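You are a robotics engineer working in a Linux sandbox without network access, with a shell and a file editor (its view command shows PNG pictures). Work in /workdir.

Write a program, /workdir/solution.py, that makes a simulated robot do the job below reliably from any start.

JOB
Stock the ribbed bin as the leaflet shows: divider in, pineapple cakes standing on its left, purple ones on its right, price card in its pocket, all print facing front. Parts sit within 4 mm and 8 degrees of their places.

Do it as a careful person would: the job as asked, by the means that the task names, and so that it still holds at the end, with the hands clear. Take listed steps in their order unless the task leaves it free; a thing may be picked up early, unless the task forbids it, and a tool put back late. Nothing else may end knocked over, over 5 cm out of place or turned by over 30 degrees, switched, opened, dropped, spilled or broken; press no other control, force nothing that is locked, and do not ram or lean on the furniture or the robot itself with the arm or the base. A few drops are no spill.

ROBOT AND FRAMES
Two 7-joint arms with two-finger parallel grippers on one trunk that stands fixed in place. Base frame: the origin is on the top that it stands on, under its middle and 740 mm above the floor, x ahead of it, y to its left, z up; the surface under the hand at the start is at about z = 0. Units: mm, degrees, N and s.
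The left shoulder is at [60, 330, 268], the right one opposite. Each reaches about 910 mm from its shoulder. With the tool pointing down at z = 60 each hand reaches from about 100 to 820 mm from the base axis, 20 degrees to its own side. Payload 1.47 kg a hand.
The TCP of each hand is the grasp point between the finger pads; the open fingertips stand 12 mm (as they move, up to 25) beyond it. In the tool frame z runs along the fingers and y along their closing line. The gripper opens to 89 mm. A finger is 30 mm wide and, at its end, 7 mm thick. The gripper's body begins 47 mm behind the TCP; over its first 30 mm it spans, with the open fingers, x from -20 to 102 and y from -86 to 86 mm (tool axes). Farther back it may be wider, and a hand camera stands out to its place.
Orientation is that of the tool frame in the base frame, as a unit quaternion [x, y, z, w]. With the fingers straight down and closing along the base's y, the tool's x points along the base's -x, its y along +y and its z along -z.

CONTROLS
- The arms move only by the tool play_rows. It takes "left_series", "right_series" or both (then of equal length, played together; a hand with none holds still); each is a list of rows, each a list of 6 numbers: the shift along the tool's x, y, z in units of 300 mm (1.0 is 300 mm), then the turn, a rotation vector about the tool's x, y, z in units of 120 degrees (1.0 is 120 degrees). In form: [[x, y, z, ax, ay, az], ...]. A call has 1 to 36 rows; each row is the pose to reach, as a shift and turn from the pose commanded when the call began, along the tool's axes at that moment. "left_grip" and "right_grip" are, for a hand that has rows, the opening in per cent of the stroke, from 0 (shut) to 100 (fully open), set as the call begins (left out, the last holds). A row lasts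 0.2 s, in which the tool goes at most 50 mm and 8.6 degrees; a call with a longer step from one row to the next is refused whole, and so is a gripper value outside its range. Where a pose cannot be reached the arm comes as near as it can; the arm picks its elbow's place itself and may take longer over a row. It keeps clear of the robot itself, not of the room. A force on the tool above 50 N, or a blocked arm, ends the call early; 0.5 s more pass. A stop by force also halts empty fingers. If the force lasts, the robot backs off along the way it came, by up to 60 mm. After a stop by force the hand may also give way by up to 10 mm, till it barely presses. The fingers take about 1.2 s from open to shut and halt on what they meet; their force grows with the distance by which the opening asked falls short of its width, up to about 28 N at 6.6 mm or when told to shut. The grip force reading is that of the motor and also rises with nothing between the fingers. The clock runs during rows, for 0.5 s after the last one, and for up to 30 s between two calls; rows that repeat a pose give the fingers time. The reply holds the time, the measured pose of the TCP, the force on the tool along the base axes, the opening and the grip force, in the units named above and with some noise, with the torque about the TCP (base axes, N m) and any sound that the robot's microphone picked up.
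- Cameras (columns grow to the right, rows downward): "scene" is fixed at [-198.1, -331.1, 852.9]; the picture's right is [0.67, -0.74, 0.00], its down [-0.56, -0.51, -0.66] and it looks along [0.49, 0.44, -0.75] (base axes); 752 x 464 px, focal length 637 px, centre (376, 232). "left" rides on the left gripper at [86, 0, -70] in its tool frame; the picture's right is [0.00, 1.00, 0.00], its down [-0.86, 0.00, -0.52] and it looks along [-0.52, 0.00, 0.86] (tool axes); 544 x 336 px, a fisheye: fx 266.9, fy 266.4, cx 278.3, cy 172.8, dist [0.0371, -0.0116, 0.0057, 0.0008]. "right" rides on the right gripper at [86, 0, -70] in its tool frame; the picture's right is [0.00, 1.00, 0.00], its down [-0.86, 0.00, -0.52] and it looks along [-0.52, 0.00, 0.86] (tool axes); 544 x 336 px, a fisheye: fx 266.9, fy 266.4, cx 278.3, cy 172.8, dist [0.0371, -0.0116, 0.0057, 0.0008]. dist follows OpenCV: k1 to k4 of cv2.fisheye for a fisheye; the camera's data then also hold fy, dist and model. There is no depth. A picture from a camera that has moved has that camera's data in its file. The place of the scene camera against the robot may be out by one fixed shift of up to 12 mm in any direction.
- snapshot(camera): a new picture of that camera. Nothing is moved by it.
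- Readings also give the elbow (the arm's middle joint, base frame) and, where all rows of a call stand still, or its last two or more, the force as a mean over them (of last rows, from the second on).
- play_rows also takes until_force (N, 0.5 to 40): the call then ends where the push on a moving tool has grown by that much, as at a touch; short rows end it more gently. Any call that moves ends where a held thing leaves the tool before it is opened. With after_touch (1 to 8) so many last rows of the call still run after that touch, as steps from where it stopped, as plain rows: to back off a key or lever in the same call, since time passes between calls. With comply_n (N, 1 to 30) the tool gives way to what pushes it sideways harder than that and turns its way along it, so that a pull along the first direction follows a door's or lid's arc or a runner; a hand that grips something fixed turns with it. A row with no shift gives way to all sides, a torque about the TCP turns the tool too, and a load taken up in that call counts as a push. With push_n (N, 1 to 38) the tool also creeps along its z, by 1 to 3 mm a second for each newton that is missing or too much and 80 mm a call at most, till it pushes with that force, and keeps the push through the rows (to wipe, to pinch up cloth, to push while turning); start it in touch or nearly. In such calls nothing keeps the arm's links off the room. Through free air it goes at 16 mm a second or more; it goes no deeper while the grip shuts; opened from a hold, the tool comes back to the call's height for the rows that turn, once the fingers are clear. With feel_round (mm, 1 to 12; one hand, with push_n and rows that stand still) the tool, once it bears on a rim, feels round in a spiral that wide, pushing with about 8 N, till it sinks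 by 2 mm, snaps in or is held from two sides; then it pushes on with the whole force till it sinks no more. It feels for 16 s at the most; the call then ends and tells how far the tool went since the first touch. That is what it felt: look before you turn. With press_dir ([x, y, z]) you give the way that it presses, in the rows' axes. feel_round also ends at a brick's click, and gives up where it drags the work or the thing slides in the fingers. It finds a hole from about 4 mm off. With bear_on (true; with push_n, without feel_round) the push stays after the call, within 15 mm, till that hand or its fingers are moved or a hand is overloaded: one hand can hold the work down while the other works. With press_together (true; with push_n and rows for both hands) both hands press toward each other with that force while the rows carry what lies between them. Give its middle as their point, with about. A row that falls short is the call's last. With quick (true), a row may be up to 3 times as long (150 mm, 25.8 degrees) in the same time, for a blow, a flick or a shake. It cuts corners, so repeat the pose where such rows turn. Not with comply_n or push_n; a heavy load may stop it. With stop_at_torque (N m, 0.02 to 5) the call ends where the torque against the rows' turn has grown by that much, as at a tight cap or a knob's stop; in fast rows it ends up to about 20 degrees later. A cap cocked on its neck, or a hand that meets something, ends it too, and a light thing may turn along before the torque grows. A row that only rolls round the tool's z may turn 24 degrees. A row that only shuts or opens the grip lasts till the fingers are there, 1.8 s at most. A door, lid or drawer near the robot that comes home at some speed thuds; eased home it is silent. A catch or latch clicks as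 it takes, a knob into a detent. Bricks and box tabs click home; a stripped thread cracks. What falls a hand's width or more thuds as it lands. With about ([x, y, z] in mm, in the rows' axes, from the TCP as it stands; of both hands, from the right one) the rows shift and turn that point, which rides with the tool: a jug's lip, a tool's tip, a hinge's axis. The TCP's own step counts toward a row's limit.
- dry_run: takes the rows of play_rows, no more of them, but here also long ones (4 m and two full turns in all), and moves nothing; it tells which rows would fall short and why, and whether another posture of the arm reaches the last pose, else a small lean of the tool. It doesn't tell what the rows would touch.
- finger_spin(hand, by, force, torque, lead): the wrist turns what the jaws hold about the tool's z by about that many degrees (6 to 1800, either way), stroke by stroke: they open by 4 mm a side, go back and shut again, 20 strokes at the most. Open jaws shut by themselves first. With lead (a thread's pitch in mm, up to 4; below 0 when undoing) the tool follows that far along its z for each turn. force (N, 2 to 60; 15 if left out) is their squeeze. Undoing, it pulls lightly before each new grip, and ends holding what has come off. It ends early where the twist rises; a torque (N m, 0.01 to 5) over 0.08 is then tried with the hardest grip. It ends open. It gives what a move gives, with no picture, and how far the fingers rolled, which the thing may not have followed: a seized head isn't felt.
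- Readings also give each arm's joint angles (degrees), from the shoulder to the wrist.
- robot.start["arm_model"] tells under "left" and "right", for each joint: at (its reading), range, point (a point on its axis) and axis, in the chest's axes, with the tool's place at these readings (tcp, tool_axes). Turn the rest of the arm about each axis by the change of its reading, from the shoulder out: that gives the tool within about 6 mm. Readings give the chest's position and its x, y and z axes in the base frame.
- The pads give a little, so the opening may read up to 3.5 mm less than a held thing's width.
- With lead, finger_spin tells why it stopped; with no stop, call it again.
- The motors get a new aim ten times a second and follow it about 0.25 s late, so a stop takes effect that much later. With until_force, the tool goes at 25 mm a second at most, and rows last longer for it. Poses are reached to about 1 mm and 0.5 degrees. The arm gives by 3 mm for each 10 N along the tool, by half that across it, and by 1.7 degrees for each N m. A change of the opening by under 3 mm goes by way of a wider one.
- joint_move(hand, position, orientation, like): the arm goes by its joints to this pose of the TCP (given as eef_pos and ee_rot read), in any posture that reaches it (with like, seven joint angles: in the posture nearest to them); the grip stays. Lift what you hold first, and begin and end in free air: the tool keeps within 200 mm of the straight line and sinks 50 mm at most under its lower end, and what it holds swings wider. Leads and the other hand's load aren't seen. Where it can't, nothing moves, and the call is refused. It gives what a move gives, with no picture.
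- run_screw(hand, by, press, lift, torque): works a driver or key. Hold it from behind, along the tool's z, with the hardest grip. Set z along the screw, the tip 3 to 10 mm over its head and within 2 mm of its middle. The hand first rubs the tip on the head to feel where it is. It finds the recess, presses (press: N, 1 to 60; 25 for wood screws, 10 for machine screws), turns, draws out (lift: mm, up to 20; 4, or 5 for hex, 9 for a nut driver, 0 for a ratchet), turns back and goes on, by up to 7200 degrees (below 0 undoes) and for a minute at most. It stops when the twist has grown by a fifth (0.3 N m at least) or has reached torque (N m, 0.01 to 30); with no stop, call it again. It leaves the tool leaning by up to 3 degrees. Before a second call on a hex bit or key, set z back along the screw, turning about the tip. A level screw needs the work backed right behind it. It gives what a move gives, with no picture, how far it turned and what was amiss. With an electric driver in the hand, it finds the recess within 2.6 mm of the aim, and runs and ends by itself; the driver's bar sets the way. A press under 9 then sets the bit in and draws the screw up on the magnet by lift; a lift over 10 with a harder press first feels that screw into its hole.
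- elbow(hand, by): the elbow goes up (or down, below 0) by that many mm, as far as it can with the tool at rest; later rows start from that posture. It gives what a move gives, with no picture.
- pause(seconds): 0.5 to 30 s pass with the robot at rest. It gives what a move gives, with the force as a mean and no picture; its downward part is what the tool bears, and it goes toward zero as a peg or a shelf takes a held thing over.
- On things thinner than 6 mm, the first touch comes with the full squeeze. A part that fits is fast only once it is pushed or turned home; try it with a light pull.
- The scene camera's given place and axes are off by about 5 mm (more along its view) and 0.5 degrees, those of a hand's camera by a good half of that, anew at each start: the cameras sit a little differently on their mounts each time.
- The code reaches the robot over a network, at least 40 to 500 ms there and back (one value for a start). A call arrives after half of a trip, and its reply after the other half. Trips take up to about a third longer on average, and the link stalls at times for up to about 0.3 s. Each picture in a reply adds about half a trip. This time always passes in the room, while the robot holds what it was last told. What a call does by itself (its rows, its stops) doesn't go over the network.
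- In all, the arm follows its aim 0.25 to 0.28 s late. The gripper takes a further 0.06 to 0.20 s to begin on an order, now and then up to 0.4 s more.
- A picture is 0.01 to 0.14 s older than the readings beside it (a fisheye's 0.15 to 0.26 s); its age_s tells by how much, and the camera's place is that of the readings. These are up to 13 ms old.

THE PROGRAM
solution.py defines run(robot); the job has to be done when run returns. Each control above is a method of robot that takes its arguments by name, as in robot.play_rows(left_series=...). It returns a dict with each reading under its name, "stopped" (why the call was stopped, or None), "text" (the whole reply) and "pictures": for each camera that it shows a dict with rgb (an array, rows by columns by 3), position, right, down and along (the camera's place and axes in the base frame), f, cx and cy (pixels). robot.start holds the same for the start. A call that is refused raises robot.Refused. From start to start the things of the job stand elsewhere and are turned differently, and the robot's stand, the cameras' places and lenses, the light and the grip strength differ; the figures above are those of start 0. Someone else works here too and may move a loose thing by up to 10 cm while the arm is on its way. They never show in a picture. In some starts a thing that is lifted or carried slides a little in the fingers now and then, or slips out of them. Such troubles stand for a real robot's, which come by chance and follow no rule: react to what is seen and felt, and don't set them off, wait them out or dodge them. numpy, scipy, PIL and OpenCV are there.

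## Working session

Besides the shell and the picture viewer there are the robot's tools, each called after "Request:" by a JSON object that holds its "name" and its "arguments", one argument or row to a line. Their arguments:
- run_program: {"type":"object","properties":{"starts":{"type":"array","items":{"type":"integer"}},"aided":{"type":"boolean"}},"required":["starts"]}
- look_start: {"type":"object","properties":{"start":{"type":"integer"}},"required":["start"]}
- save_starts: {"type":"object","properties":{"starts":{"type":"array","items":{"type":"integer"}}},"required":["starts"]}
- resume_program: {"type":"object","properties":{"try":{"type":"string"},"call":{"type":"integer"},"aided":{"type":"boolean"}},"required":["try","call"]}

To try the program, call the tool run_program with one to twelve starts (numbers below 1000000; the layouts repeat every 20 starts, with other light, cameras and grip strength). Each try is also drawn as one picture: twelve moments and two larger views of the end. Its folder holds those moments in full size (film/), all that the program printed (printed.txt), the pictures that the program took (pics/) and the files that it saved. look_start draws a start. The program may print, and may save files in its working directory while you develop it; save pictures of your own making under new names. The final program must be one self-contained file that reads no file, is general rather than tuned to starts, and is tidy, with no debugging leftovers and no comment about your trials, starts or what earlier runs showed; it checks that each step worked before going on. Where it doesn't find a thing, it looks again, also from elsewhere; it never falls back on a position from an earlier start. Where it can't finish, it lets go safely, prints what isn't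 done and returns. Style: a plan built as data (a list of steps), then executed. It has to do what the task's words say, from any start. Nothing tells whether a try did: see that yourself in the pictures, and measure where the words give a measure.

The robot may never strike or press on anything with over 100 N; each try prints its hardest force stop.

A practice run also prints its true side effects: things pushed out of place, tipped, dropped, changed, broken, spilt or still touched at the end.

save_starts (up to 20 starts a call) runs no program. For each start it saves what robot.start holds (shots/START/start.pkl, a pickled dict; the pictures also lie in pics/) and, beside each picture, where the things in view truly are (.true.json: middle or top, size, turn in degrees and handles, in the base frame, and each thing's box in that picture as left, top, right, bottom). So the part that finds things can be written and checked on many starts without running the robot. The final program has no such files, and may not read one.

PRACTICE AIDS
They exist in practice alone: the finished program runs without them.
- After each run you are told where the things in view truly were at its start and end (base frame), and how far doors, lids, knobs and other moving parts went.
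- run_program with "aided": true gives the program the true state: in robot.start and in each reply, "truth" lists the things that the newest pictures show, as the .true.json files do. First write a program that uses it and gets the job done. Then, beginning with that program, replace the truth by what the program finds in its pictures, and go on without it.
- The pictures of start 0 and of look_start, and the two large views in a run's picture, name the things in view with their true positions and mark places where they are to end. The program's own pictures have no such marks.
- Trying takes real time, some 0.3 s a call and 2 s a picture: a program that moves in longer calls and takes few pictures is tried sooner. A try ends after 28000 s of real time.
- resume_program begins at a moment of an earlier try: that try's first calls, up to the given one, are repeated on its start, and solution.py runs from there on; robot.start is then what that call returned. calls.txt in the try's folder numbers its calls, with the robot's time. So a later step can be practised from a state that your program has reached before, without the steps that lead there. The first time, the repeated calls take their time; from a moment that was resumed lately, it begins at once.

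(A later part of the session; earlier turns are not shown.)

```bash
cd /workdir; cat src/p1.py src/p3.py; cat src/spy.py; cat src/build.sh 2>/dev/null || cat build.sh; ls runs | tail -15
```

```text
"""Stock the ribbed bin: divider, pineapple cakes, purple cakes, price card.

Lengths are in mm, angles in degrees, and poses are 4 x 4 matrices. The frame of a part has x through
its thickness (the print faces -x), y along its length and z up. The frame of the bin lies under the
middle of its ribs, with x from the card pocket to the back wall and y to its left.
"""
import itertools
from collections import Counter
from dataclasses import dataclass, replace
from functools import cache, cached_property
from operator import itemgetter

import cv2
import numpy as np
from scipy.ndimage import map_coordinates
from scipy.optimize import least_squares, linear_sum_assignment
from scipy.spatial.transform import Rotation

first = itemgetter(0)


# ---------------------------------------------------------------- poses

def frame(x=0.0, y=0.0, z=0.0, yaw=0.0, pitch=0.0, roll=0.0):
    pose = np.eye(4)
    pose[:3, :3] = Rotation.from_euler('ZYX', [yaw, pitch, roll], degrees=True).as_matrix()
    pose[:3, 3] = x, y, z
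    return pose


def twist(steps):
    """The pose of a shift (three numbers) and a rotation vector (three more), or an array of such poses."""
    steps = np.array(steps, float)
    poses = np.tile(np.eye(4), (*steps.shape[:-1], 1, 1))
    poses.reshape(-1, 4, 4)[:, :3, :3] = Rotation.from_rotvec(steps.reshape(-1, 6)[:, 3:], degrees=True).as_matrix()
    poses[..., :3, 3] = steps[..., :3]
    return poses


def between(a, b):
    """The shift and rotation vector that lead from pose a to pose b, along the axes of a."""
    step = np.linalg.inv(a) @ b
    return np.r_[step[:3, 3], Rotation.from_matrix(step[:3, :3]).as_rotvec(degrees=True)]


def carry(pose, points):
    return np.asarray(points, float) @ pose[:3, :3].T + pose[:3, 3]


def carry_all(poses, points):
    return points @ poses[..., :3, :3].swapaxes(-1, -2) + poses[..., None, :3, 3]


def local(pose, points):
    return (np.asarray(points, float) - pose[:3, 3]) @ pose[:3, :3]


def at_height(pose, z):
    moved = pose.copy()
    moved[2, 3] = z
    return moved


def raised(pose, by):
    return at_height(pose, pose[2, 3] + by)


def levelled(pose):
    return frame(*pose[:2, 3], 0, yaw_of(pose))


def distance(a, b):
    return np.linalg.norm(a[:3, 3] - b[:3, 3])


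def tool(x, y, z, yaw, lean=0.0):
    """A tool pointing down. At yaw 0 its camera is towards -x; the lean tips its wrist away from the camera."""
    return frame(x, y, z, yaw, 180 + lean)


def wrap(angle):
    return (angle + 180) % 360 - 180


def heading(vector):
    return np.degrees(np.arctan2(vector[1], vector[0]))


def tilt_of(pose):
    """How far a tool is from pointing down."""
    return np.degrees(np.arccos(np.clip(-pose[2, 2], -1, 1)))


def yaw_of(pose):
    return wrap(heading(pose[:, 1]) - 90)


# ---------------------------------------------------------------- shapes

class Prism:
    """A convex outline in x and z, drawn out along y, with points along its edges."""

    def __init__(self, outline, length, spacing=5.0):
        outline = cv2.convexHull(np.float32(outline))[:, 0].astype(float)
        count = len(outline)
        right = np.insert(outline, 1, -length / 2, axis=1)
        left = np.insert(outline, 1, length / 2, axis=1)
        sides = np.cross([0, 1, 0], np.roll(right, -1, 0) - right)
        normals = np.vstack([sides / np.linalg.norm(sides, axis=1, keepdims=True), [0, -1, 0], [0, 1, 0]])
        self.corners = np.vstack([right, left])
        self.normals, self.reach = normals, (self.corners @ normals.T).max(0)
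        samples = []
        for i in range(count):
            j = (i + 1) % count
            for a, b, faces in ((right[i], left[i], [(i - 1) % count, i]), (right[i], right[j], [i, count]),
                                (left[i], left[j], [i, count + 1])):
                upper, lower = sorted(normals[faces], key=lambda normal: -normal[2])
                span = np.linalg.norm(b - a)
                steps = max(1, int(span / spacing))
                samples += [(a + (b - a) * (k + 0.5) / steps, (b - a) / span, upper, lower) for k in range(steps)]
        self.points, self.tangents, self.upper, self.lower = np.array(samples).transpose(1, 0, 2)

    def hides(self, pose, points, eye):
        """Which of the points this solid, standing at the pose, hides from the eye."""
        points = local(pose, points)
        depth = self.reach - 0.15 - points @ self.normals.T
        slope = (local(pose, eye) - points) @ self.normals.T
        crossing = depth / np.where(abs(slope) < 1e-9, 1e-9, slope)
        enters, leaves = np.where(slope < 0, crossing, 0), np.where(slope >= 0, crossing, 1)
        return enters.max(-1, initial=0) < leaves.min(-1, initial=1)

    def distances(self, pose, points):
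        """About how far the points are outside this solid; below zero inside it."""
        return (local(pose, points) @ self.normals.T - self.reach).max(-1)


def clearance(these, those):
    """The room between two lists of (solid, pose); below zero where they overlap."""
    room = []
    for solids, others in ((these, those), (those, these)):
        points = np.concatenate([carry(pose, solid.points) for solid, pose in others])
        room += [solid.distances(pose, points).min() for solid, pose in solids]
    return min(room)


def near(solids, point, reach):
    return [(solid, pose) for solid, pose in solids if solid.distances(pose, point) < reach]


def placed(pose, solids):
    return [(solid, pose @ where) for solid, where in solids]


def box(thickness, length, low, high, spacing=5.0):
    half = thickness / 2
    return Prism([(-half, low), (half, low), (half, high), (-half, high)], length, spacing)


HALF_TURN = frame(yaw=180)
PITCH = 44.0
COLUMN = 54.0
CAKE_RADIUS = 27.3
RIB = Prism([(-6, 3), (6, 3), (6, 34.3), (2.2, 41.1), (-2.2, 41.1), (-6, 34.3)], 42.7)
RIBS = [frame((k - 2.5) * PITCH, side * COLUMN) for k in range(6) for side in (1, -1)]
GUIDE = box(11, 12, 0, 58)
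TRAY = box(270, 200, 0, 11.4, spacing=4)
PILLOW = [(-3, -37), (3, -37), (15, -22), (15, 22), (3, 38), (-3, 38), (-15, 22), (-15, -22)]
PACK = Prism(PILLOW, 98)
PACK_BODY = [(Prism(PILLOW, 56), frame()), (box(4, 96, -37, 37), frame())]
DIVIDER = box(3, 252, -44, 44)
CARD = box(2, 90, -27, 27, spacing=3)


@cache
def hand(gap):
    """The solids of a gripper in its tool frame."""
    inner, tip = gap / 2, 25 - 13 * (gap / 89) ** 2.5
    knuckle = (49 + 0.4 * gap, -44 - 24 * (gap / 89) ** 2)
    finger = Prism(np.add([(0, 0), (7, 0), (12, -9), (12, -42), (0, -42)], (inner, tip)), 32)
    link = Prism([(inner + 2, tip - 42), (inner + 12, tip - 38), knuckle, (45, -85), (30, -50)], 26, spacing=8)
    body = Prism([(-22, -47), (22, -47), (37, -160), (-37, -160)], 102, spacing=12)
    camera = Prism([(-58, -125), (-58, -81), (75, -66), (102, -64), (108, -100), (35, -130)], 38, spacing=12)
    return ([(solid, frame(yaw=yaw)) for solid in (finger, link) for yaw in (90, -90)]
            + [(solid, frame()) for solid in (body, camera, box(90, 90, -330, -160, spacing=30))])


def bulge(y, z):
    """Half the thickness of a pack at a point of its face."""
    return 14.5 * np.maximum(1 - (abs(y) / 42) ** 3.6, 0) * np.sqrt(np.maximum(1 - (z / 37) ** 2, 0))


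@dataclass(frozen=True)
class Kind:
    """How parts of one kind are shaped and handled."""
    solid: Prism
    middle: float       # height of its middle over its lower edge
    grip: float         # height of the TCP over its middle
    widths: tuple       # gaps that the shut fingers may read when they hold it
    opening: float      # gap of the fingers round it
    offsets: tuple      # where along its length it may be held
    leans: tuple        # how far the tool may lean along its length
    sag: float          # how far it may have slid down in the fingers and still count as home when it touches


CAKES = {'pineapple': COLUMN, 'purple': -COLUMN}
KINDS = {
    'divider': Kind(DIVIDER, 44, 26, (1, 6), 22, (0,), (0,), 16),
    'card': Kind(CARD, 27, 28, (0.8, 5), 18, (22, -22), (0, 15, 30), 13),
    **dict.fromkeys(CAKES, Kind(PACK, 37, 30, (24, 34), 33.5, (0,), (0, 15, 30), 22)),
}


ON_TABLE = (5, 5, 0, 0, 0, 3)
LOOSELY_ON_TABLE = (5, 5, 5, 0.3, 0.3, 3)
RIB_MARKS = ([('ridge', 38, -0.3, 0, side * COLUMN, 330, 44) for side in (1, -1)]
             + [('ridge', 38, 1.0, rib[0, 3], rib[1, 3], 8, 42) for rib in RIBS])


@dataclass(eq=False)
class Part:
    """A divider, pack or card, and its pose in the bin or tray that holds it."""
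    name: str
    holder: 'Holder'
    seat: np.ndarray
    certainty: float = 0.0      # how clearly the print has been seen on the side where the seat has it
    measured: bool = False      # whether it has been seen how far along its slot a pack stands

    @property
    def kind(self):
        return KINDS[self.name]

    @property
    def pose(self):
        return self.holder.pose @ self.seat

    @property
    def solid(self):
        return self.kind.solid, self.pose


class Holder:
    """A bin or tray that stands on the table."""

    def __init__(self, name, parts):
        self.name, self.all_parts, self.pose = name, parts, None

    @property
    def parts(self):
        return [part for part in self.all_parts if part.holder is self]

    @property
    def blockers(self):
        return [(part.kind.solid, part.seat) for part in self.parts]

    @property
    def solids(self):
        parts = [placed(part.pose, PACK_BODY) if part.name in CAKES else [part.solid] for part in self.parts]
        return sum(parts, placed(self.pose, self.body + [(RIB, rib) for rib in self.ribs]))

    def fit(self, view, pose, fixed):
        """The pose near the given one that best suits the view, and how far the view bears it out."""
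        slack = ON_TABLE if view.lens.known else LOOSELY_ON_TABLE
        return fit_edges([view], self.edges, pose, slack, self.blockers, fixed, spans=(6, 4, 3, 2, 1.5))

    def seek(self, view, centre, reach, fixed=()):
        """The pose at which the view shows it, anywhere within reach of the centre, or None."""
        yaws = np.arange(-90, 90, 3) + (0 if self.pose is None else yaw_of(self.pose))
        for _, pose in search(view, self.marks, centre, reach, yaws)[:3]:
            fits = [self.fit(view, pose @ frame(shift), fixed) for shift in self.lookalikes]
            pose, share, _ = max(fits, key=itemgetter(2))
            if share > 0.4:
                return pose
        return None

    def follow(self, view, fixed=()):
        """Bring its pose up to date. False if the view doesn't show it near where it was."""
        pose, share, _ = self.fit(view, self.pose, fixed)
        moved = abs(between(self.pose, pose)).max()
        if moved > 8 or share < (0.33 if moved < 3 else 0.5):
            return False
        self.pose = pose
        return True

    def orient(self, views):
        """Tell its two ends apart. False if the views leave that open."""
        turned = self.pose @ HALF_TURN
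        lead = sum(self.sign(view, self.pose) - self.sign(view, turned) for view in views)
        if lead < -0.5:
            self.pose = turned
        return abs(lead) > 0.5

    def free_seats(self):
        """The poses, facing either way, at which a pack could stand in one of its empty slots."""
        return [slot @ turn for slot in self.slots if not self.part_at(slot) for turn in (frame(), HALF_TURN)]

    def part_at(self, seat):
        return next((part for part in self.parts if (abs(local(seat, part.seat[:3, 3])) < (20, 45, 30)).all()), None)

    def take_stock(self, views):
        """Make the list of its parts agree with the views."""
        for place in [dict.fromkeys(CAKES, slot) for slot in self.slots] + self.stands:
            shares = {name: [colour_at(view, name, self.pose @ seat) for view in views] for name, seat in place.items()}
            share, name = max((np.mean(seen) if name in CAKES else max(seen), name) for name, seen in shares.items())
            part = self.part_at(place[name])
            if part and (share < 0.5 or part.name != name):
                part.holder = part = None
            if share >= 0.5:
                self.examine(part or self.add(name, place[name]), place[name], views)

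    def examine(self, part, seat, views):
        """Note which way the print of a part faces and, if it can shift or tilt at its seat, how it stands."""
        if part.name in self.unsteady:
            upright = frame(*seat[:3, 3], yaw_of(part.seat))
            part.seat = upright @ stance(views, part.name, self.pose @ upright)
        part.certainty += facing(views, part.name, part.pose)
        if part.certainty < 0:
            part.seat, part.certainty = part.seat @ HALF_TURN, -part.certainty

    def add(self, name, seat):
        self.all_parts.append(Part(name, self, seat))
        return self.all_parts[-1]


class Tray(Holder):
    """A tray, with x along its rack and y towards the side that the rack is on."""

    middle = 35
    lookalikes = (0,)
    slots = [frame(k * PITCH, 35, 45) for k in range(-2, 3)]
    stands = [{'divider': frame(0, -66, 52, -90), 'card': frame(0, -65, 37, -90)}]
    unsteady = ('divider', 'card')
    ribs = [frame((k - 2.5) * PITCH, 35, 4) for k in range(6)]
    body = [(TRAY, frame(z=-2)), (box(200, 22, 0, 30), frame(0, -66))]

    def __init__(self, colour, parts):
        super().__init__(colour + ' tray', parts)
        self.edges = [(TRAY, frame(), colour + ' edge')]
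        self.marks = [(self.name, 10, -1, 0, 0, 300, 230), (self.name, 10, 1, 0, 0, 270, 200)]

    def sign(self, view, pose):
        """How clearly the view shows packs on the side where this pose has the rack."""
        return sum(colour_at(view, name, pose @ slot) for name in CAKES for slot in self.slots) / len(self.slots)


class Bin(Holder):
    """The ribbed bin."""

    middle = 0
    lookalikes = PITCH * np.arange(-2, 3)       # shifts along its length after which it looks much the same
    slots = [frame(k * PITCH, y, 41) for y in CAKES.values() for k in range(2, -3, -1)]
    guides, pocket = frame(-4, 0, 48, 90), frame(-139.3, 0, 65)
    stands = [{'divider': guides}, {'card': pocket}]
    unsteady = ('card',)
    ribs = RIBS
    body = [(box(258, 219, 0, 4), frame(-4)), (box(13, 219, 0, 60), frame(-138)), (box(3, 219, 0, 105), frame(125)),
            *[(box(258, 3, 0, 105), frame(-4, y)) for y in (109.5, -109.5)]]

    def __init__(self, parts):
        super().__init__('bin', parts)

    @property
    def edges(self):
        return ([(RIB, rib, 'light') for rib in RIBS]
                + [(DIVIDER, part.seat, 'divider edge') for part in self.parts if part.name == 'divider'])

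    @property
    def blockers(self):
        return super().blockers + [(RIB, rib) for rib in RIBS] + [(GUIDE, frame(x)) for x in (-127, 119)]

    @property
    def marks(self):
        marks = list(RIB_MARKS)
        for part in self.parts:
            x, y = part.seat[:2, 3]
            if part.name == 'divider':
                marks += [('divider', z, weight, x, y, length, 5)
                          for z in (60, 88) for weight, length in ((-2, 330), (2, 252))]
            elif part.name in CAKES:
                marks.append((part.name, 60, 0.4, x, y, 22, 50))
        return marks

    @staticmethod
    def sign(view, pose):
        """How clearly the view shows the bluish card pocket at the end where this pose has it."""
        def tint(x, across):
            points = carry(pose, [(x, y, 54) for y in across])
            return np.median(view.sample('cool', points)) if view.inside(view.project(points)).all() else np.nan

        along, beside = np.arange(-40, 41, 5), np.r_[-75:-55:3, 57:76:3]
        strip = np.mean([tint(x, along) for x in (-142, -139, -136)])
        return np.nan_to_num((strip - np.max([tint(-160, along), tint(-139, beside)])) / 0.02)

    def calibrate(self, views, poses):
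        """Fit a camera's mount and the bin's pose to views of the empty bin, given the pose that each shows."""
        lens, corners = views[0].lens, np.concatenate([carry(rib, RIB.corners) for rib in RIBS])
        start = levelled(poses[0])
        shown = [view.project(carry(pose, corners)) for view, pose in zip(views, poses)]

        def misfit(numbers):
            lens.mount = numbers[3:]
            points = carry(start @ frame(*numbers[:2], 0, numbers[2]), corners)
            return np.concatenate([(view.project(points) - pixels).ravel() for view, pixels in zip(views, shown)]
                                  + [numbers[3:] / MOUNT_DOUBT])

        numbers = least_squares(misfit, np.zeros(9)).x
        lens.mount, lens.known = numbers[3:], True
        self.pose, share, _ = fit_edges(views, self.edges, start @ frame(*numbers[:2], 0, numbers[2]), ON_TABLE,
                                        self.blockers, spans=(2.5, 1.5, 1.5), lens=lens)
        return share


def patch(x, ys, zs):
    return [(x, y, z) for y in ys for z in zs]


def lattice(middle, reach, cell):
    steps = [np.arange(at - far, at + far + 1, cell) for at, far in zip(middle, reach)]
    return np.stack(np.meshgrid(*steps, indexing='ij'), -1)


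def colour_at(view, name, pose):
    """How much of a part's colour the view shows where it would be at this pose."""
    points = {
        'divider': patch(0, range(-110, 111, 10), (30, 36, 41)),
        'card': patch(0, range(-38, 39, 4), range(8, 24, 3)),
    }.get(name, [(x, y, 20) for x in range(-6, 7, 2) for y in range(-18, 19, 3)])
    return view.sample(name, carry(pose, points)).mean()


def printed(view, name, pose):
    """How much the front of a part at this pose looks printed (above zero) or plain (below); zero if hidden."""
    in_front = ramp(-local(pose, view.eye)[0], 10, 60)
    if name not in CAKES:
        lime = view.sample('lime', carry(pose, patch(-1, range(-38, -9, 3), range(-10, 1, 2)))).mean()
        return (lime - 0.3) * in_front * (name == 'card')
    y, z = np.meshgrid(np.arange(-22.0, 23), np.arange(15.0, 25))
    points = carry(pose, np.dstack([-bulge(y, z), y, z]))
    light = view.sample('light', points)
    if light.min() == 0 or view.sample('dark', points).mean() > 0.3:
        return 0.0
    return np.log(abs(light[:, 2:] - light[:, :-2]).mean() / np.median(light) / 0.06) * in_front


def facing(views, name, pose):
    """Above zero if the part at this pose has its print on the front, below zero if on the back."""
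    return sum(printed(view, name, pose) - printed(view, name, pose @ HALF_TURN) for view in views)


def stance(views, name, pose):
    """How the divider or the card stands off this pose in its own plane: shifted along, raised or tilted."""
    corner = KINDS[name].solid.corners.max(0)
    _, half, top = corner
    rim = np.array(patch(0, np.linspace(4 - half, half - 4, 16), [top])
                   + patch(0, (-half, half), np.linspace(2, top - 4, 6)))
    outward, best = np.sign(rim) * (abs(rim) == corner), (0, 8, 0)
    for reach, cell in (((30, 10, 24), 2), ((2, 2, 2), 0.5)):
        steps = lattice(best, reach, cell).reshape(-1, 3)
        poses = pose @ twist(np.pad(steps, ((0, 0), (1, 2))))
        best = steps[np.argmax(sum(np.sign(depth) * view.sample(name, carry_all(poses, rim - depth * outward)).sum(1)
                                   for view in views for depth in (-3, -1.5, 1.5, 3)))]
    along, rise, tilt = best
    return frame(0, along, rise * (rise > 7), roll=tilt * (abs(tilt) > 4))


def cake_offset(view, name, pose):
    """How far along its length a pack stands off this pose, by the two ends of its cake; None if they don't show."""
    _, aside, above = local(pose, view.eye)
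    offsets = np.arange(-44, 44.1, 0.25)
    shifts = np.array([[(x, y, 0) for x in range(-8, 9)] for y in offsets])

    def level(point):
        return view.sample(name + ' cake', carry(pose, point + shifts))

    steps = []
    for end in (1, -1):
        angle = np.arctan2(above, aside) + end * np.arccos(CAKE_RADIUS / np.hypot(aside, above))
        outward = np.array([0, np.cos(angle), np.sin(angle)])
        fall = np.mean([level(outward * (CAKE_RADIUS - d)) - level(outward * (CAKE_RADIUS + d))
                        for d in (0.5, 1, 1.5, 2)], 0)
        steps.append(np.median(fall, 1).clip(0) / max(np.median(level(0)), 0.2) + 0.01)
    score = np.sqrt(steps[0] * steps[1])
    return offsets[score.argmax()] if score.max() > 0.05 else None


# ================================================================ development only
import pickle as _pickle, sys as _sys, traceback as _tb, time as _time
_run = run
class _Spy:
    def __init__(s, robot): s._r, s.log, s.start, s.Refused = robot, [('start', '', {}, robot.start)], robot.start, robot.Refused
    def __getattr__(s, name):
        def call(**kw):
            f, tag = _sys._getframe(1), []
            while f.f_code.co_name not in ('run', '<module>'): tag.insert(0, f.f_code.co_name); f = f.f_back
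            tag = '.'.join(t for t in tag if t not in ('attempt', 'deliver', 'g', '<genexpr>', '<listcomp>', 'survey'))
            try: r = getattr(s._r, name)(**kw)
            except s.Refused as e:
                s.log.append((name, tag, kw, {'refused': str(e)})); print('   #%d %s REFUSED %s' % (len(s.log) - 1, tag, str(e)[:90])); raise
            s.log.append((name, tag, kw, r)); n = len(s.log) - 1
            if name == 'dry_run':
                if 'fall short' in r['text']: print('   #%d %s %s' % (n, tag, r['text'][:190]))
            elif name != 'snapshot':
                h = kw.get('hand') or ('left' if 'left_series' in kw else 'right'); st = r['stopped'] or ''
                if 'leant' in r['text']: print('   #%d %s LEANT %s' % (n, tag, [l for l in r['text'].split('\n') if 'leant' in l]))
                if st and 'changed' not in st or 'push_n' in kw or 'out of reach' in r['text']: print('   #%d %s t=%.0f at %s STOP %s %s' % (n, tag, r['time'], r[h + '_eef_pos'], st[:70], [l[:120] for l in r['text'].split('\n') if 'out of reach' in l]))
            return r
        return call
def _trace(cls, name, text):
    f = getattr(cls, name)
    def g(*a, **k):
        r = f(*a, **k); t = text(r, *a)
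        if t: print('   ', t)
        return r
    setattr(cls, name, g)
def _p(pose): return np.round([*pose[:3, 3], yaw_of(pose)], 1).tolist()
_trace(Holder, 'take_stock', lambda r, h, v: 'stock %s %s: ' % (h.name, _p(h.pose)) + ' '.join('%s%s(%.0f,%.1f|%.1f)' % (p.name[:2], "'" * int(abs(yaw_of(p.seat)) > 135), *p.seat[:2, 3], p.certainty) for p in h.parts))
_trace(Bin, 'calibrate', lambda r, h, v, p: 'cal %d %.2f %s %s' % (len(v), r, _p(h.pose), np.round(v[0].lens.mount, 1).tolist()))
_trace(Holder, 'follow', lambda r, h, *a: not r and 'LOST SIGHT of ' + h.name)
_trace(Job, 'pick', lambda r, j, p, h, g: 'pick %s %s %s %.0f %.0f -> %s gap %.1f t=%.0f' % (p.name, p.holder and _p(p.pose), h.arm.hand, yaw_of(h.grasp), tilt_of(h.grasp), r, h.arm.gap, h.arm.reply['time']))
_trace(Job, 'measure', lambda r, j, p, v: (not r or abs(abs(p.seat[1, 3]) - (54 if p.holder is j.bin else 35)) > .1 and p.name in CAKES) and 'measure %s %s %s' % (p.name, r, _p(p.seat)))
def run(robot):
    spy = _Spy(robot)
    try: _run(spy)
    except Exception: _tb.print_exc(file=_sys.stdout)
    finally:
        _pickle.dump(spy.log, open('log.pkl', 'wb')); print('calls', len(spy.log)); print(' ' * 2300)
def _q(P): return '%s n%s top%s' % (P[:3, 3].round().astype(int).tolist(), P[:3, 0].round(2).tolist(), P[:3, 2].round(2).tolist())
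def _g(G): return 'None' if G is None else 'at%s z%s y%s x%s' % (G[:3, 3].round().astype(int).tolist(), *[G[:3, i].round(2).tolist() for i in (2, 1, 0)])
_trace(Sighting, 'find', lambda r, s, *a: 'sight %d views %s score %.0f' % (len(s.views), _q(r[0]), r[1]))
_trace(Rescue, 'slotted', lambda r, *a: r and 'slotted in ' + r.name)
_trace(Rescue, 'inspect', lambda r, s: 'inspect ' + _g(r))
_trace(Rescue, 'hand_over', lambda r, s, g: 'handed %s gap %.1f' % (_g(r), s.job.arm.gap))
_trace(Rescue, 'stand_up', lambda r, s: 'stood in %s t=%.0f' % (r and r.name, s.job.arm.reply['time']))
def _state(rescue, views, args):
    job = rescue.job
    return dict(name=rescue.part.name, args=args, holders={h.name: h.pose for h in job.holders},
                parts=[(p.name, p.holder.name, p.seat, p.measured) for p in job.parts if p.holder],
                views=[(v.picture, v.lens.table, np.array(v.lens.mount)) for v in views],
                arm=job.arm.hand, reply={k: v for k, v in job.arm.reply.items() if k != 'pictures'})
_cases, _sighting = [], Rescue.sighting
def _keep(rescue, views, *args):
    c = _state(rescue, views, args); log = rescue.job.arm.robot.log
    c['truth'] = next((e[3]['truth'] for e in log[::-1] if e[3].get('truth')), None); c['call'] = len(log) - 1
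    _cases.append(c); _pickle.dump(_cases, open('cases.pkl', 'wb')); return _sighting(rescue, views, *args)
Rescue.sighting = _keep
_trace(Rescue, 'take', lambda r, s, arm, way, gap: r and 'take %s %s tilt %.0f gap %d -> gap %.1f t=%.0f' % (arm.hand, _p(way[1]), tilt_of(way[1]), gap, arm.gap, arm.reply['time']))
_trace(Rescue, 'slide', lambda r, s, arm, way, end: r and 'slide %s %s -> %s tilt %.0f' % (arm.hand, _p(way[0]), _p(way[-1]), tilt_of(way[0])))
_trace(Rescue, 'choices', lambda r, s, P: 'choices rooms %s' % [round(float(c[0]), 1) for c in r] + (' ' + _g(np.linalg.inv(P) @ r[0][2][1]) if r else ''))
#!/bin/bash
# build.sh [extra dev files]: with no arguments the final program
cd /workdir/src; cat p[1-9].py "$@" > /workdir/solution.py; python -m pyflakes /workdir/solution.py 2>/dev/null | head; python -c "import ast;ast.parse(open('/workdir/solution.py').read())"; wc -l /workdir/solution.py
042_start826
042_start827
042_start828
042_start829
042_start836
043_start2030
043_start2031
043_start2032
043_start2033
043_start2034
043_start2035
043_start2036
043_start2037
043_start2038
043_start2039
```

```bash
cd /workdir; d=$(ls -d runs/*043*2030*); echo $d; ls $d; cat $d/printed.txt; sed -n '270,400p' $d/calls.txt | cut -c1-330
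```

```text
runs/043_start2030
calls.txt
film
film.png
pics
printed.txt
solution.py
Done: divider in its guides
Done: pineapple cake in slot 5 from the front
Done: pineapple cake in slot 4 from the front
Done: pineapple cake in slot 3 from the front
Done: pineapple cake in slot 2 from the front
Done: pineapple cake in slot 1 from the front
Done: purple cake in slot 5 from the front
The purple slipped out of the fingers.
Done: purple cake in slot 4 from the front
Done: purple cake in slot 3 from the front
Done: purple cake in slot 2 from the front
Stopped: the purple does not go in. Not done: purple cake in slot 1 from the front; price card in its pocket
270 454.1 s dry_run
271 454.4 s dry_run
272 456.5 s play_rows
273 459.2 s play_rows
274 460.8 s play_rows
275 463.6 s play_rows
276 465.7 s joint_move
277 467.6 s play_rows
278 467.9 s snapshot
279 469.7 s play_rows
280 475.8 s play_rows
281 477.5 s play_rows
282 480.1 s play_rows
283 481.3 s play_rows
284 481.6 s snapshot
285 482.5 s dry_run
286 484.2 s joint_move
287 485.4 s play_rows
288 485.7 s snapshot
289 486.2 s dry_run
290 486.5 s dry_run
291 488.7 s play_rows
292 491.3 s play_rows
293 492.7 s play_rows
294 495.5 s play_rows
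295 497.0 s joint_move
296 498.1 s play_rows
297 498.4 s snapshot
298 500.3 s play_rows
299 506.4 s play_rows
300 507.6 s play_rows
301 510.1 s play_rows
302 511.4 s play_rows
303 511.6 s snapshot
304 512.5 s dry_run
305 513.1 s dry_run
306 513.7 s dry_run
307 514.3 s dry_run
308 514.9 s dry_run
309 516.4 s play_rows
310 519.4 s joint_move
311 523.0 s joint_move
312 524.2 s play_rows
313 524.5 s snapshot
314 524.9 s dry_run
315 526.0 s joint_move
316 527.1 s play_rows
317 527.5 s snapshot
318 528.0 s dry_run
319 529.0 s joint_move
320 530.2 s play_rows
321 530.5 s snapshot
322 531.0 s dry_run
323 532.6 s play_rows
324 534.2 s play_rows
325 537.9 s joint_move
```

```bash
cd /workdir; cp -r src src_v7; cd src; ./build.sh spy.py
```

```text
1726 /workdir/solution.py
```

Request:
{"name": "run_program", "arguments": {
  "starts": [2030,2037]
}}

```text
start 2030: the program ran to its end; ended at 490 s after 299 calls; force stops 0; side effects: none; picture: runs/044_start2030/film.png
truly, at the start (base frame, mm): ribbed cake bin middle [262.0, 82.0, 53.0], turned -82.0 degrees; bin divider middle [273.0, 459.0, 52.0], turned -88.0 degrees; sleeved price card middle [285.0, -245.0, 37.0], turned -180.0 degrees; purple yam cake pack middle [189.0, 355.0, 45.0], turned -88.0 degrees; pineapple cake pack middle [233.0, 357.0, 45.0], turned -88.0 degrees; pineapple cake pack middle [277.0, 358.0, 45.0], turned 92.0 degrees; purple yam cake pack middle [321.0, 360.0, 45.0], turned -88.0 degrees; pineapple cake pack middle [365.0, 362.0, 45.0], turned -88.0 degrees; purple yam cake pack middle [197.0, -145.0, 45.0], turned 90.0 degrees; pineapple cake pack middle [241.0, -145.0, 45.0], turned -90.0 degrees; purple yam cake pack middle [285.0, -145.0, 45.0], turned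 -90.0 degrees; pineapple cake pack middle [329.0, -145.0, 45.0], turned -90.0 degrees; purple yam cake pack middle [373.0, -145.0, 45.0], turned -90.0 degrees; cake display leaflet middle [530.0, 79.0, 133.0], turned -91.0 degrees; blue cake tray middle [285.0, -180.0, 23.0], turned -90.0 degrees; brown cake tray middle [276.0, 393.0, 23.0], turned -88.0 degrees
truly, at the end (base frame, mm): ribbed cake bin middle [266.0, 83.0, 53.0], turned -82.0 degrees; bin divider middle [271.0, 84.0, 48.0], turned -82.0 degrees; sleeved price card middle [285.0, -245.0, 37.0], turned -180.0 degrees; purple yam cake pack middle [188.0, 355.0, 45.0], turned -88.0 degrees; pineapple cake pack middle [268.0, 138.0, 41.0], turned -82.0 degrees; pineapple cake pack middle [225.0, 133.0, 41.0], turned -82.0 degrees; purple yam cake pack middle [327.0, 36.0, 41.0], turned -82.0 degrees; pineapple cake pack middle [180.0, 125.0, 41.0], turned -82.0 degrees; purple yam cake pack middle [370.0, 43.0, 41.0], turned -82.0 degrees; pineapple cake pack middle [356.0, 149.0, 41.0], turned -82.0 degrees; purple yam cake pack middle [283.0, 31.0, 41.0], turned -82.0 degrees; pineapple cake pack middle [312.0, 144.0, 41.0], turned -82.0 degrees; purple yam cake pack middle [238.0, 25.0, 41.0], turned -83.0 degrees; brown cake tray middle [276.0, 393.0, 23.0], turned -88.0 degrees; blue cake tray middle [285.0, -180.0, 23.0], turned -90.0 degrees
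ne
    pick purple [187.8, 356.2, 45.0, 2.2] left 90 30 -> False gap 34.1 t=482
Stopped: the purple does not go in. Not done: purple cake in slot 1 from the front; price card in its pocket
calls 300

start 2037: the program ran to its end; ended at 521 s after 324 calls; force stops 0; side effects: none; picture: runs/044_start2037/film.png
truly, at the start (base frame, mm): ribbed cake bin middle [363.0, 202.0, 53.0], turned -99.0 degrees; bin divider middle [385.0, 526.0, 52.0], turned -90.0 degrees; sleeved price card middle [385.0, -145.0, 37.0], turned -180.0 degrees; purple yam cake pack middle [297.0, 425.0, 45.0], turned -90.0 degrees; pineapple cake pack middle [341.0, 425.0, 45.0], turned -90.0 degrees; pineapple cake pack middle [385.0, 425.0, 45.0], turned 90.0 degrees; purple yam cake pack middle [429.0, 425.0, 45.0], turned -90.0 degrees; pineapple cake pack middle [473.0, 425.0, 45.0], turned -90.0 degrees; purple yam cake pack middle [297.0, -45.0, 45.0], turned 90.0 degrees; pineapple cake pack middle [341.0, -45.0, 45.0], turned -90.0 degrees; purple yam cake pack middle [385.0, -45.0, 45.0], turned -90.0 degrees; pineapple cake pack middle [429.0, -45.0, 45.0], turned -90.0 degrees; purple yam cake pack middle [473.0, -45.0, 45.0], turned -90.0 degrees; cake display leaflet middle [632.0, 169.0, 133.0], turned -91.0 degrees; blue cake tray middle [385.0, -80.0, 23.0], turned -90.0 degrees; brown cake tray middle [385.0, 460.0, 23.0], turned -90.0 degrees
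truly, at the end (base frame, mm): ribbed cake bin middle [368.0, 201.0, 53.0], turned -99.0 degrees; bin divider middle [373.0, 200.0, 48.0], turned -99.0 degrees; sleeved price card middle [238.0, 221.0, 65.0], turned -99.0 degrees; purple yam cake pack middle [326.0, 153.0, 41.0], turned -99.0 degrees; pineapple cake pack middle [386.0, 253.0, 41.0], turned -99.0 degrees; pineapple cake pack middle [299.0, 266.0, 41.0], turned -99.0 degrees; purple yam cake pack middle [282.0, 158.0, 41.0], turned -99.0 degrees; pineapple cake pack middle [342.0, 259.0, 41.0], turned -99.0 degrees; purple yam cake pack middle [413.0, 138.0, 41.0], turned -99.0 degrees; pineapple cake pack middle [429.0, 246.0, 41.0], turned -99.0 degrees; purple yam cake pack middle [456.0, 132.0, 41.0], turned -99.0 degrees; pineapple cake pack middle [473.0, 239.0, 41.0], turned -99.0 degrees; purple yam cake pack middle [370.0, 148.0, 41.0], turned -99.0 degrees; brown cake tray middle [385.0, 460.0, 23.0], turned -90.0 degrees
.0|1.6) pi(88,54.0|2.0) ca(-139,-0.5|2.9) pi(-44,54.0|2.2) pu(-88,-54.0|2.0) pi(-88,54.0|2.7) pi(0,54.0|2.2) pu(-44,-54.0|1.5) di(-4,0.0|0.0) pu(0,-52.0|2.2)
Done: price card in its pocket
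calls 325
```

```bash
cd /workdir; cat runs/044_start2030/printed.txt | cut -c1-330
```

```text
    cal 3 0.75 [269.5, 83.4, 0.0, 7.6] [1.7, 2.5, -7.3, 0.1, 0.1, -0.1]
    stock blue tray [284.2, -180.1, 0.0, -0.2]: pu'(-88,35.0|0.6) pi(-44,35.0|0.9) pu(0,35.0|0.9) pi(44,35.0|0.9) pu(88,35.0|0.5) ca(0,-65.0|1.0)
    cal 3 0.79 [269.5, 83.5, 0.0, 7.8] [3.8, 0.4, -4.2, -0.0, -0.1, 0.0]
    stock brown tray [275.0, 393.8, 0.0, -177.9]: pi'(-88,35.0|1.1) pu'(-44,35.0|0.9) pi(0,35.0|1.0) pi'(44,35.0|0.8) pu'(88,35.0|1.6) di(0,-66.0|0.0)
    pick divider [273.1, 459.2, 52.0, 92.0] left 90 0 -> True gap 2.8 t=97
    stock bin [273.3, 84.8, 0.0, 7.7]: di(-4,0.0|0.0)
Done: divider in its guides
    measure pineapple True [-44.0, 36.5, 45.0, 0.0]
    pick pineapple [240.5, -144.1, 45.0, -0.1] right -90 0 -> True gap 30.2 t=145
Done: pineapple cake in slot 5 from the front
    pick pineapple [328.1, -145.7, 45.0, -0.2] right -90 0 -> True gap 29.9 t=176
Done: pineapple cake in slot 4 from the front
    pick pineapple [232.3, 356.4, 45.0, 2.2] left 90 15 -> True gap 29.8 t=215
Done: pineapple cake in slot 3 from the front
    pick pineapple [276.4, 358.4, 45.0, -177.9] left 90 0 -> True gap 30.0 t=248
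Done: pineapple cake in slot 2 from the front
    pick pineapple [364.1, 362.2, 45.0, 2.2] left 90 0 -> True gap 29.9 t=280
Done: pineapple cake in slot 1 from the front
    pick purple [196.3, -145.6, 45.0, 179.8] right 90 0 -> True gap 30.2 t=316
Done: purple cake in slot 5 from the front
    pick purple [319.8, 360.7, 45.0, 2.2] left 90 0 -> True gap 30.0 t=354
Done: purple cake in slot 4 from the front
   #216 pick.can_reach left hand would fall short: row 1 (row 1: the arm would meet the robot's body; short by 45.0 mm and 0.0 degrees; no clear posture reaches the last pose from here; it does with the tool turne
    pick purple [187.7, 354.8, 45.0, 2.2] left 90 30 -> False gap 34.1 t=380
   #217 hover.travel REFUSED it found no way there; nothing moved
   #218 hover.travel.can_reach left hand would fall short: row 1, 2, 3, 4, 5, 6 (row 1: the arm would meet the robot's body; short by 0.0 mm and 11.0 degrees; another posture of the arm reaches the last pose)
   #222 pick.can_reach left hand would fall short: row 1 (row 1: the arm would meet the robot's body; short by 49.0 mm and 0.0 degrees; no clear posture reaches the last pose from here; it does with the tool turne
    pick purple [188.4, 354.8, 45.0, 2.2] left 90 15 -> False gap 34.1 t=384
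   #226 pick.can_reach left hand would fall short: row 1 (row 1: the arm would meet the robot's body; short by 101.0 mm and 0.0 degrees; no clear posture reaches the last pose from here; it does with the tool turn
    pick purple [188.5, 355.3, 45.0, 2.1] left 90 0 -> False gap 34.1 t=387
   #227 hover.travel REFUSED it found no way there; nothing moved
   #228 hover.travel.can_reach left hand would fall short: row 3, 4, 5, 6 (row 3: the arm would meet the robot's body; short by 0.0 mm and 10.0 degrees; another posture of the arm reaches the last pose)
   #232 pick.can_reach left hand would fall short: row 1 (row 1: the arm would meet the robot's body; short by 99.0 mm and 0.0 degrees; no clear posture reaches the last pose from here; it does with the tool turne
    pick purple [188.3, 355.0, 45.0, 2.1] left -90 0 -> False gap 34.1 t=394
   #235 hover.travel REFUSED it found no way there; nothing moved
   #236 hover.travel.can_reach right hand would fall short: row 5, 6 (row 5: the arm is stretched; short by 34.0 mm and 2.0 degrees; no clear posture reaches the last pose from here)
    pick purple [284.5, -145.8, 45.0, -0.2] right -90 0 -> True gap 30.2 t=411
Done: purple cake in slot 3 from the front
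    pick purple [372.1, -145.8, 45.0, -0.2] right -90 0 -> True gap 30.0 t=442
Done: purple cake in slot 2 from the front
   #273 hover.travel REFUSED it found no way there; nothing moved
   #274 hover.travel.can_reach right hand would fall short: row 5, 6 (row 5: the arm would meet the other arm; short by 42.0 mm and 4.0 degrees; no clear posture reaches the last pose from here; it does with the tool turn
   #275 hover.travel REFUSED it found no way there; nothing moved
   #276 hover.travel.can_reach right hand would fall short: row 5, 6 (row 5: the arm would meet the other arm; short by 58.0 mm and 0.0 degrees; no clear posture reaches the last pose from here)
   #277 hover.travel REFUSED it found no way there; nothing moved
   #278 hover.travel.can_reach right hand would fall short: row 5, 6 (row 5: the arm would meet the other arm; short by 52.0 mm and 2.0 degrees; no clear posture reaches the last pose from here)
   #279 hover.travel REFUSED it found no way there; nothing moved
   #280 hover.travel.can_reach right hand would fall short: row 4, 5, 6 (row 4: the arm would meet the other arm; short by 31.0 mm and 17.0 degrees; no clear posture reaches the last pose from here)
   #281 hover.travel REFUSED it found no way there; nothing moved
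   #282 hover.travel.can_reach right hand would fall short: row 4, 5, 6 (row 4: the arm would meet the other arm; short by 4.0 mm and 2.0 degrees; no clear posture reaches the last pose from here)
    measure purple True [88.0, 33.5, 45.0, -180.0]
   #288 pick.can_reach left hand would fall short: row 1 (row 1: the arm would meet the robot's body; short by 42.0 mm and 0.0 degrees; no clear posture reaches the last pose from here; it does with the tool turne
    pick purple [187.9, 356.2, 45.0, 2.2] left 90 30 -> False gap 34.1 t=476
    measure purple True [88.0, 33.5, 45.0, -180.0]
   #292 pick.can_reach left hand would fall short: row 1 (row 1: the arm would meet the robot's body; short by 22.0 mm and 0.0 degrees; no clear posture reaches the last pose from here; it does with the tool turne
    pick purple [187.7, 356.2, 45.0, 2.2] left 90 30 -> False gap 34.1 t=479
    measure purple True [88.0, 33.5, 45.0, -180.0]
   #296 pick.can_reach left hand would fall short: row 1 (row 1: the arm would meet the robot's body; short by 42.0 mm and 0.0 degrees; no clear posture reaches the last pose from here; it does with the tool turne
    pick purple [187.8, 356.2, 45.0, 2.2] left 90 30 -> False gap 34.1 t=482
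Stopped: the purple does not go in. Not done: purple cake in slot 1 from the front; price card in its pocket
calls 300
                                                                                                                                                                                                                                                                                                                                          
```

```bash
cd /workdir; cat runs/044_start2037/printed.txt | cut -c1-260; cat runs/043_start2037/printed.txt
```

```text
    cal 3 0.78 [371.0, 200.8, 0.0, -9.3] [1.2, 0.7, 3.9, 0.0, -0.1, -0.1]
    cal 4 0.80 [371.3, 200.6, 0.0, -8.9] [1.1, 0.6, 3.9, 0.0, -0.0, -0.5]
    stock blue tray [384.5, -80.8, 0.0, -0.0]: pu'(-88,35.0|1.1) pi(-44,35.0|0.6) pu(0,35.0|1.0) pi(44,35.0|1.2) pu(88,35.0|0.9) ca(0,-65.0|1.1)
    cal 3 0.77 [371.6, 200.1, 0.0, -8.8] [0.7, 5.6, -0.8, -0.2, 0.1, 0.1]
    stock brown tray [385.0, 460.1, 0.0, -179.8]: pi'(-88,35.0|1.2) pu'(-44,35.0|1.0) pi(0,35.0|1.6) pi'(44,35.0|0.7) pu'(88,35.0|0.8) di(-1,-66.0|0.0)
    pick divider [385.8, 525.4, 52.0, 90.0] left 90 0 -> True gap 2.8 t=88
    stock bin [376.3, 199.1, 0.0, -8.7]: di(-4,0.0|0.0)
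Done: divider in its guides
    pick pineapple [428.4, -45.9, 45.0, 0.0] right -90 0 -> True gap 29.8 t=132
Done: pineapple cake in slot 5 from the front
    pick pineapple [340.8, -45.9, 45.0, 0.1] right -90 0 -> True gap 30.3 t=160
Done: pineapple cake in slot 4 from the front
    pick pineapple [341.2, 424.6, 45.0, 0.1] left -90 0 -> True gap 30.0 t=194
Done: pineapple cake in slot 3 from the front
    pick pineapple [473.3, 424.7, 45.0, 0.3] left -90 0 -> True gap 30.0 t=223
Done: pineapple cake in slot 2 from the front
   #157 pick.can_reach left hand would fall short: row 1 (row 1: the arm would meet the robot's body; short by 56.0 mm and 45.0 degrees; another posture of the arm reaches the last pose)
    pick pineapple [384.8, 425.4, 45.0, -179.9] left 90 0 -> True gap 29.8 t=251
Done: pineapple cake in slot 1 from the front
    pick purple [384.6, -45.9, 45.0, 0.0] right -90 0 -> True gap 29.7 t=286
Done: purple cake in slot 5 from the front
    pick purple [297.1, -45.4, 45.0, -179.9] left -90 0 -> True gap 30.1 t=317
Done: purple cake in slot 4 from the front
    pick purple [472.3, -45.9, 45.0, 0.1] right -90 0 -> True gap 29.8 t=351
   #221 place.bring.rise.move t=353 at [473.9, -45.0, 164.6] STOP stopped in row 7 (right hand): the held thing left the tool; the comma []
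The purple slipped out of the fingers.
    sight 4 views [470, -45, 46] n[1.0, 0.0, 0.01] top[-0.01, 0.0, 1.0] score 1865
    slotted in blue tray
    stock blue tray [385.1, -81.6, 0.0, 0.1]: ca(0,-65.0|2.3) pu(88,35.0|0.8)
    pick purple [472.3, -46.0, 45.0, 0.1] right -90 0 -> True gap 30.1 t=394
    measure purple True [0.0, -52.0, 41.0, 0.0]
Done: purple cake in slot 3 from the front
    pick purple [297.5, 424.8, 45.0, 0.2] left 90 0 -> True gap 30.0 t=428
Done: purple cake in slot 2 from the front
    pick purple [429.3, 425.0, 45.0, 0.2] left 90 0 -> True gap 30.2 t=458
Done: purple cake in slot 1 from the front
    pick card [385.1, -145.0, 37.0, -89.9] right -90 15 -> True gap 1.6 t=491
    stock bin [375.8, 199.2, 0.0, -8.8]: pu(44,-54.0|1.8) pi(44,54.0|1.5) pu(88,-54.0|1.6) pi(88,54.0|2.0) ca(-139,-0.5|2.9) pi(-44,54.0|2.2) pu(-88,-54.0|2.0) pi(-88,54.0|2.7) pi(0,54.0|2.2) pu(-44,-54.0|1.5) di(-4,0.0|0.0) pu(0,-52.0|2.2)
Done: price card in its pocket
calls 325
                                                                                                                                                                                                                                                                    
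The divider did not go in and is put back.
The divider slipped out of the fingers.
Done: divider in its guides
The pineapple did not go in and is put back.
The pineapple did not go in and is put back.
Done: pineapple cake in slot 5 from the front
Done: pineapple cake in slot 4 from the front
Done: pineapple cake in slot 3 from the front
Done: pineapple cake in slot 2 from the front
Done: pineapple cake in slot 1 from the front
The purple slipped out of the fingers.
The purple slipped out of the fingers.
Done: purple cake in slot 5 from the front
Done: purple cake in slot 4 from the front
Done: purple cake in slot 3 from the front
Done: purple cake in slot 2 from the front
Done: purple cake in slot 1 from the front
Done: price card in its pocket
```

```bash
cd /workdir; ls -d runs/*start*[0-9] | awk -F'start' '{ if ($2 % 20 == 10) print $0 }'; cat runs/041_start810/printed.txt | cut -c1-330
```

```text
runs/021_start410
runs/022_start410
runs/023_start510
runs/024_start410
runs/035_start710
runs/040_start1010
runs/041_start810
runs/043_start2030
runs/044_start2030
Done: divider in its guides
Done: pineapple cake in slot 5 from the front
Done: pineapple cake in slot 4 from the front
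Done: pineapple cake in slot 3 from the front
Done: pineapple cake in slot 2 from the front
Done: pineapple cake in slot 1 from the front
Done: purple cake in slot 5 from the front
Done: purple cake in slot 4 from the front
Done: purple cake in slot 3 from the front
Done: purple cake in slot 2 from the front
Done: purple cake in slot 1 from the front
Done: price card in its pocket
```

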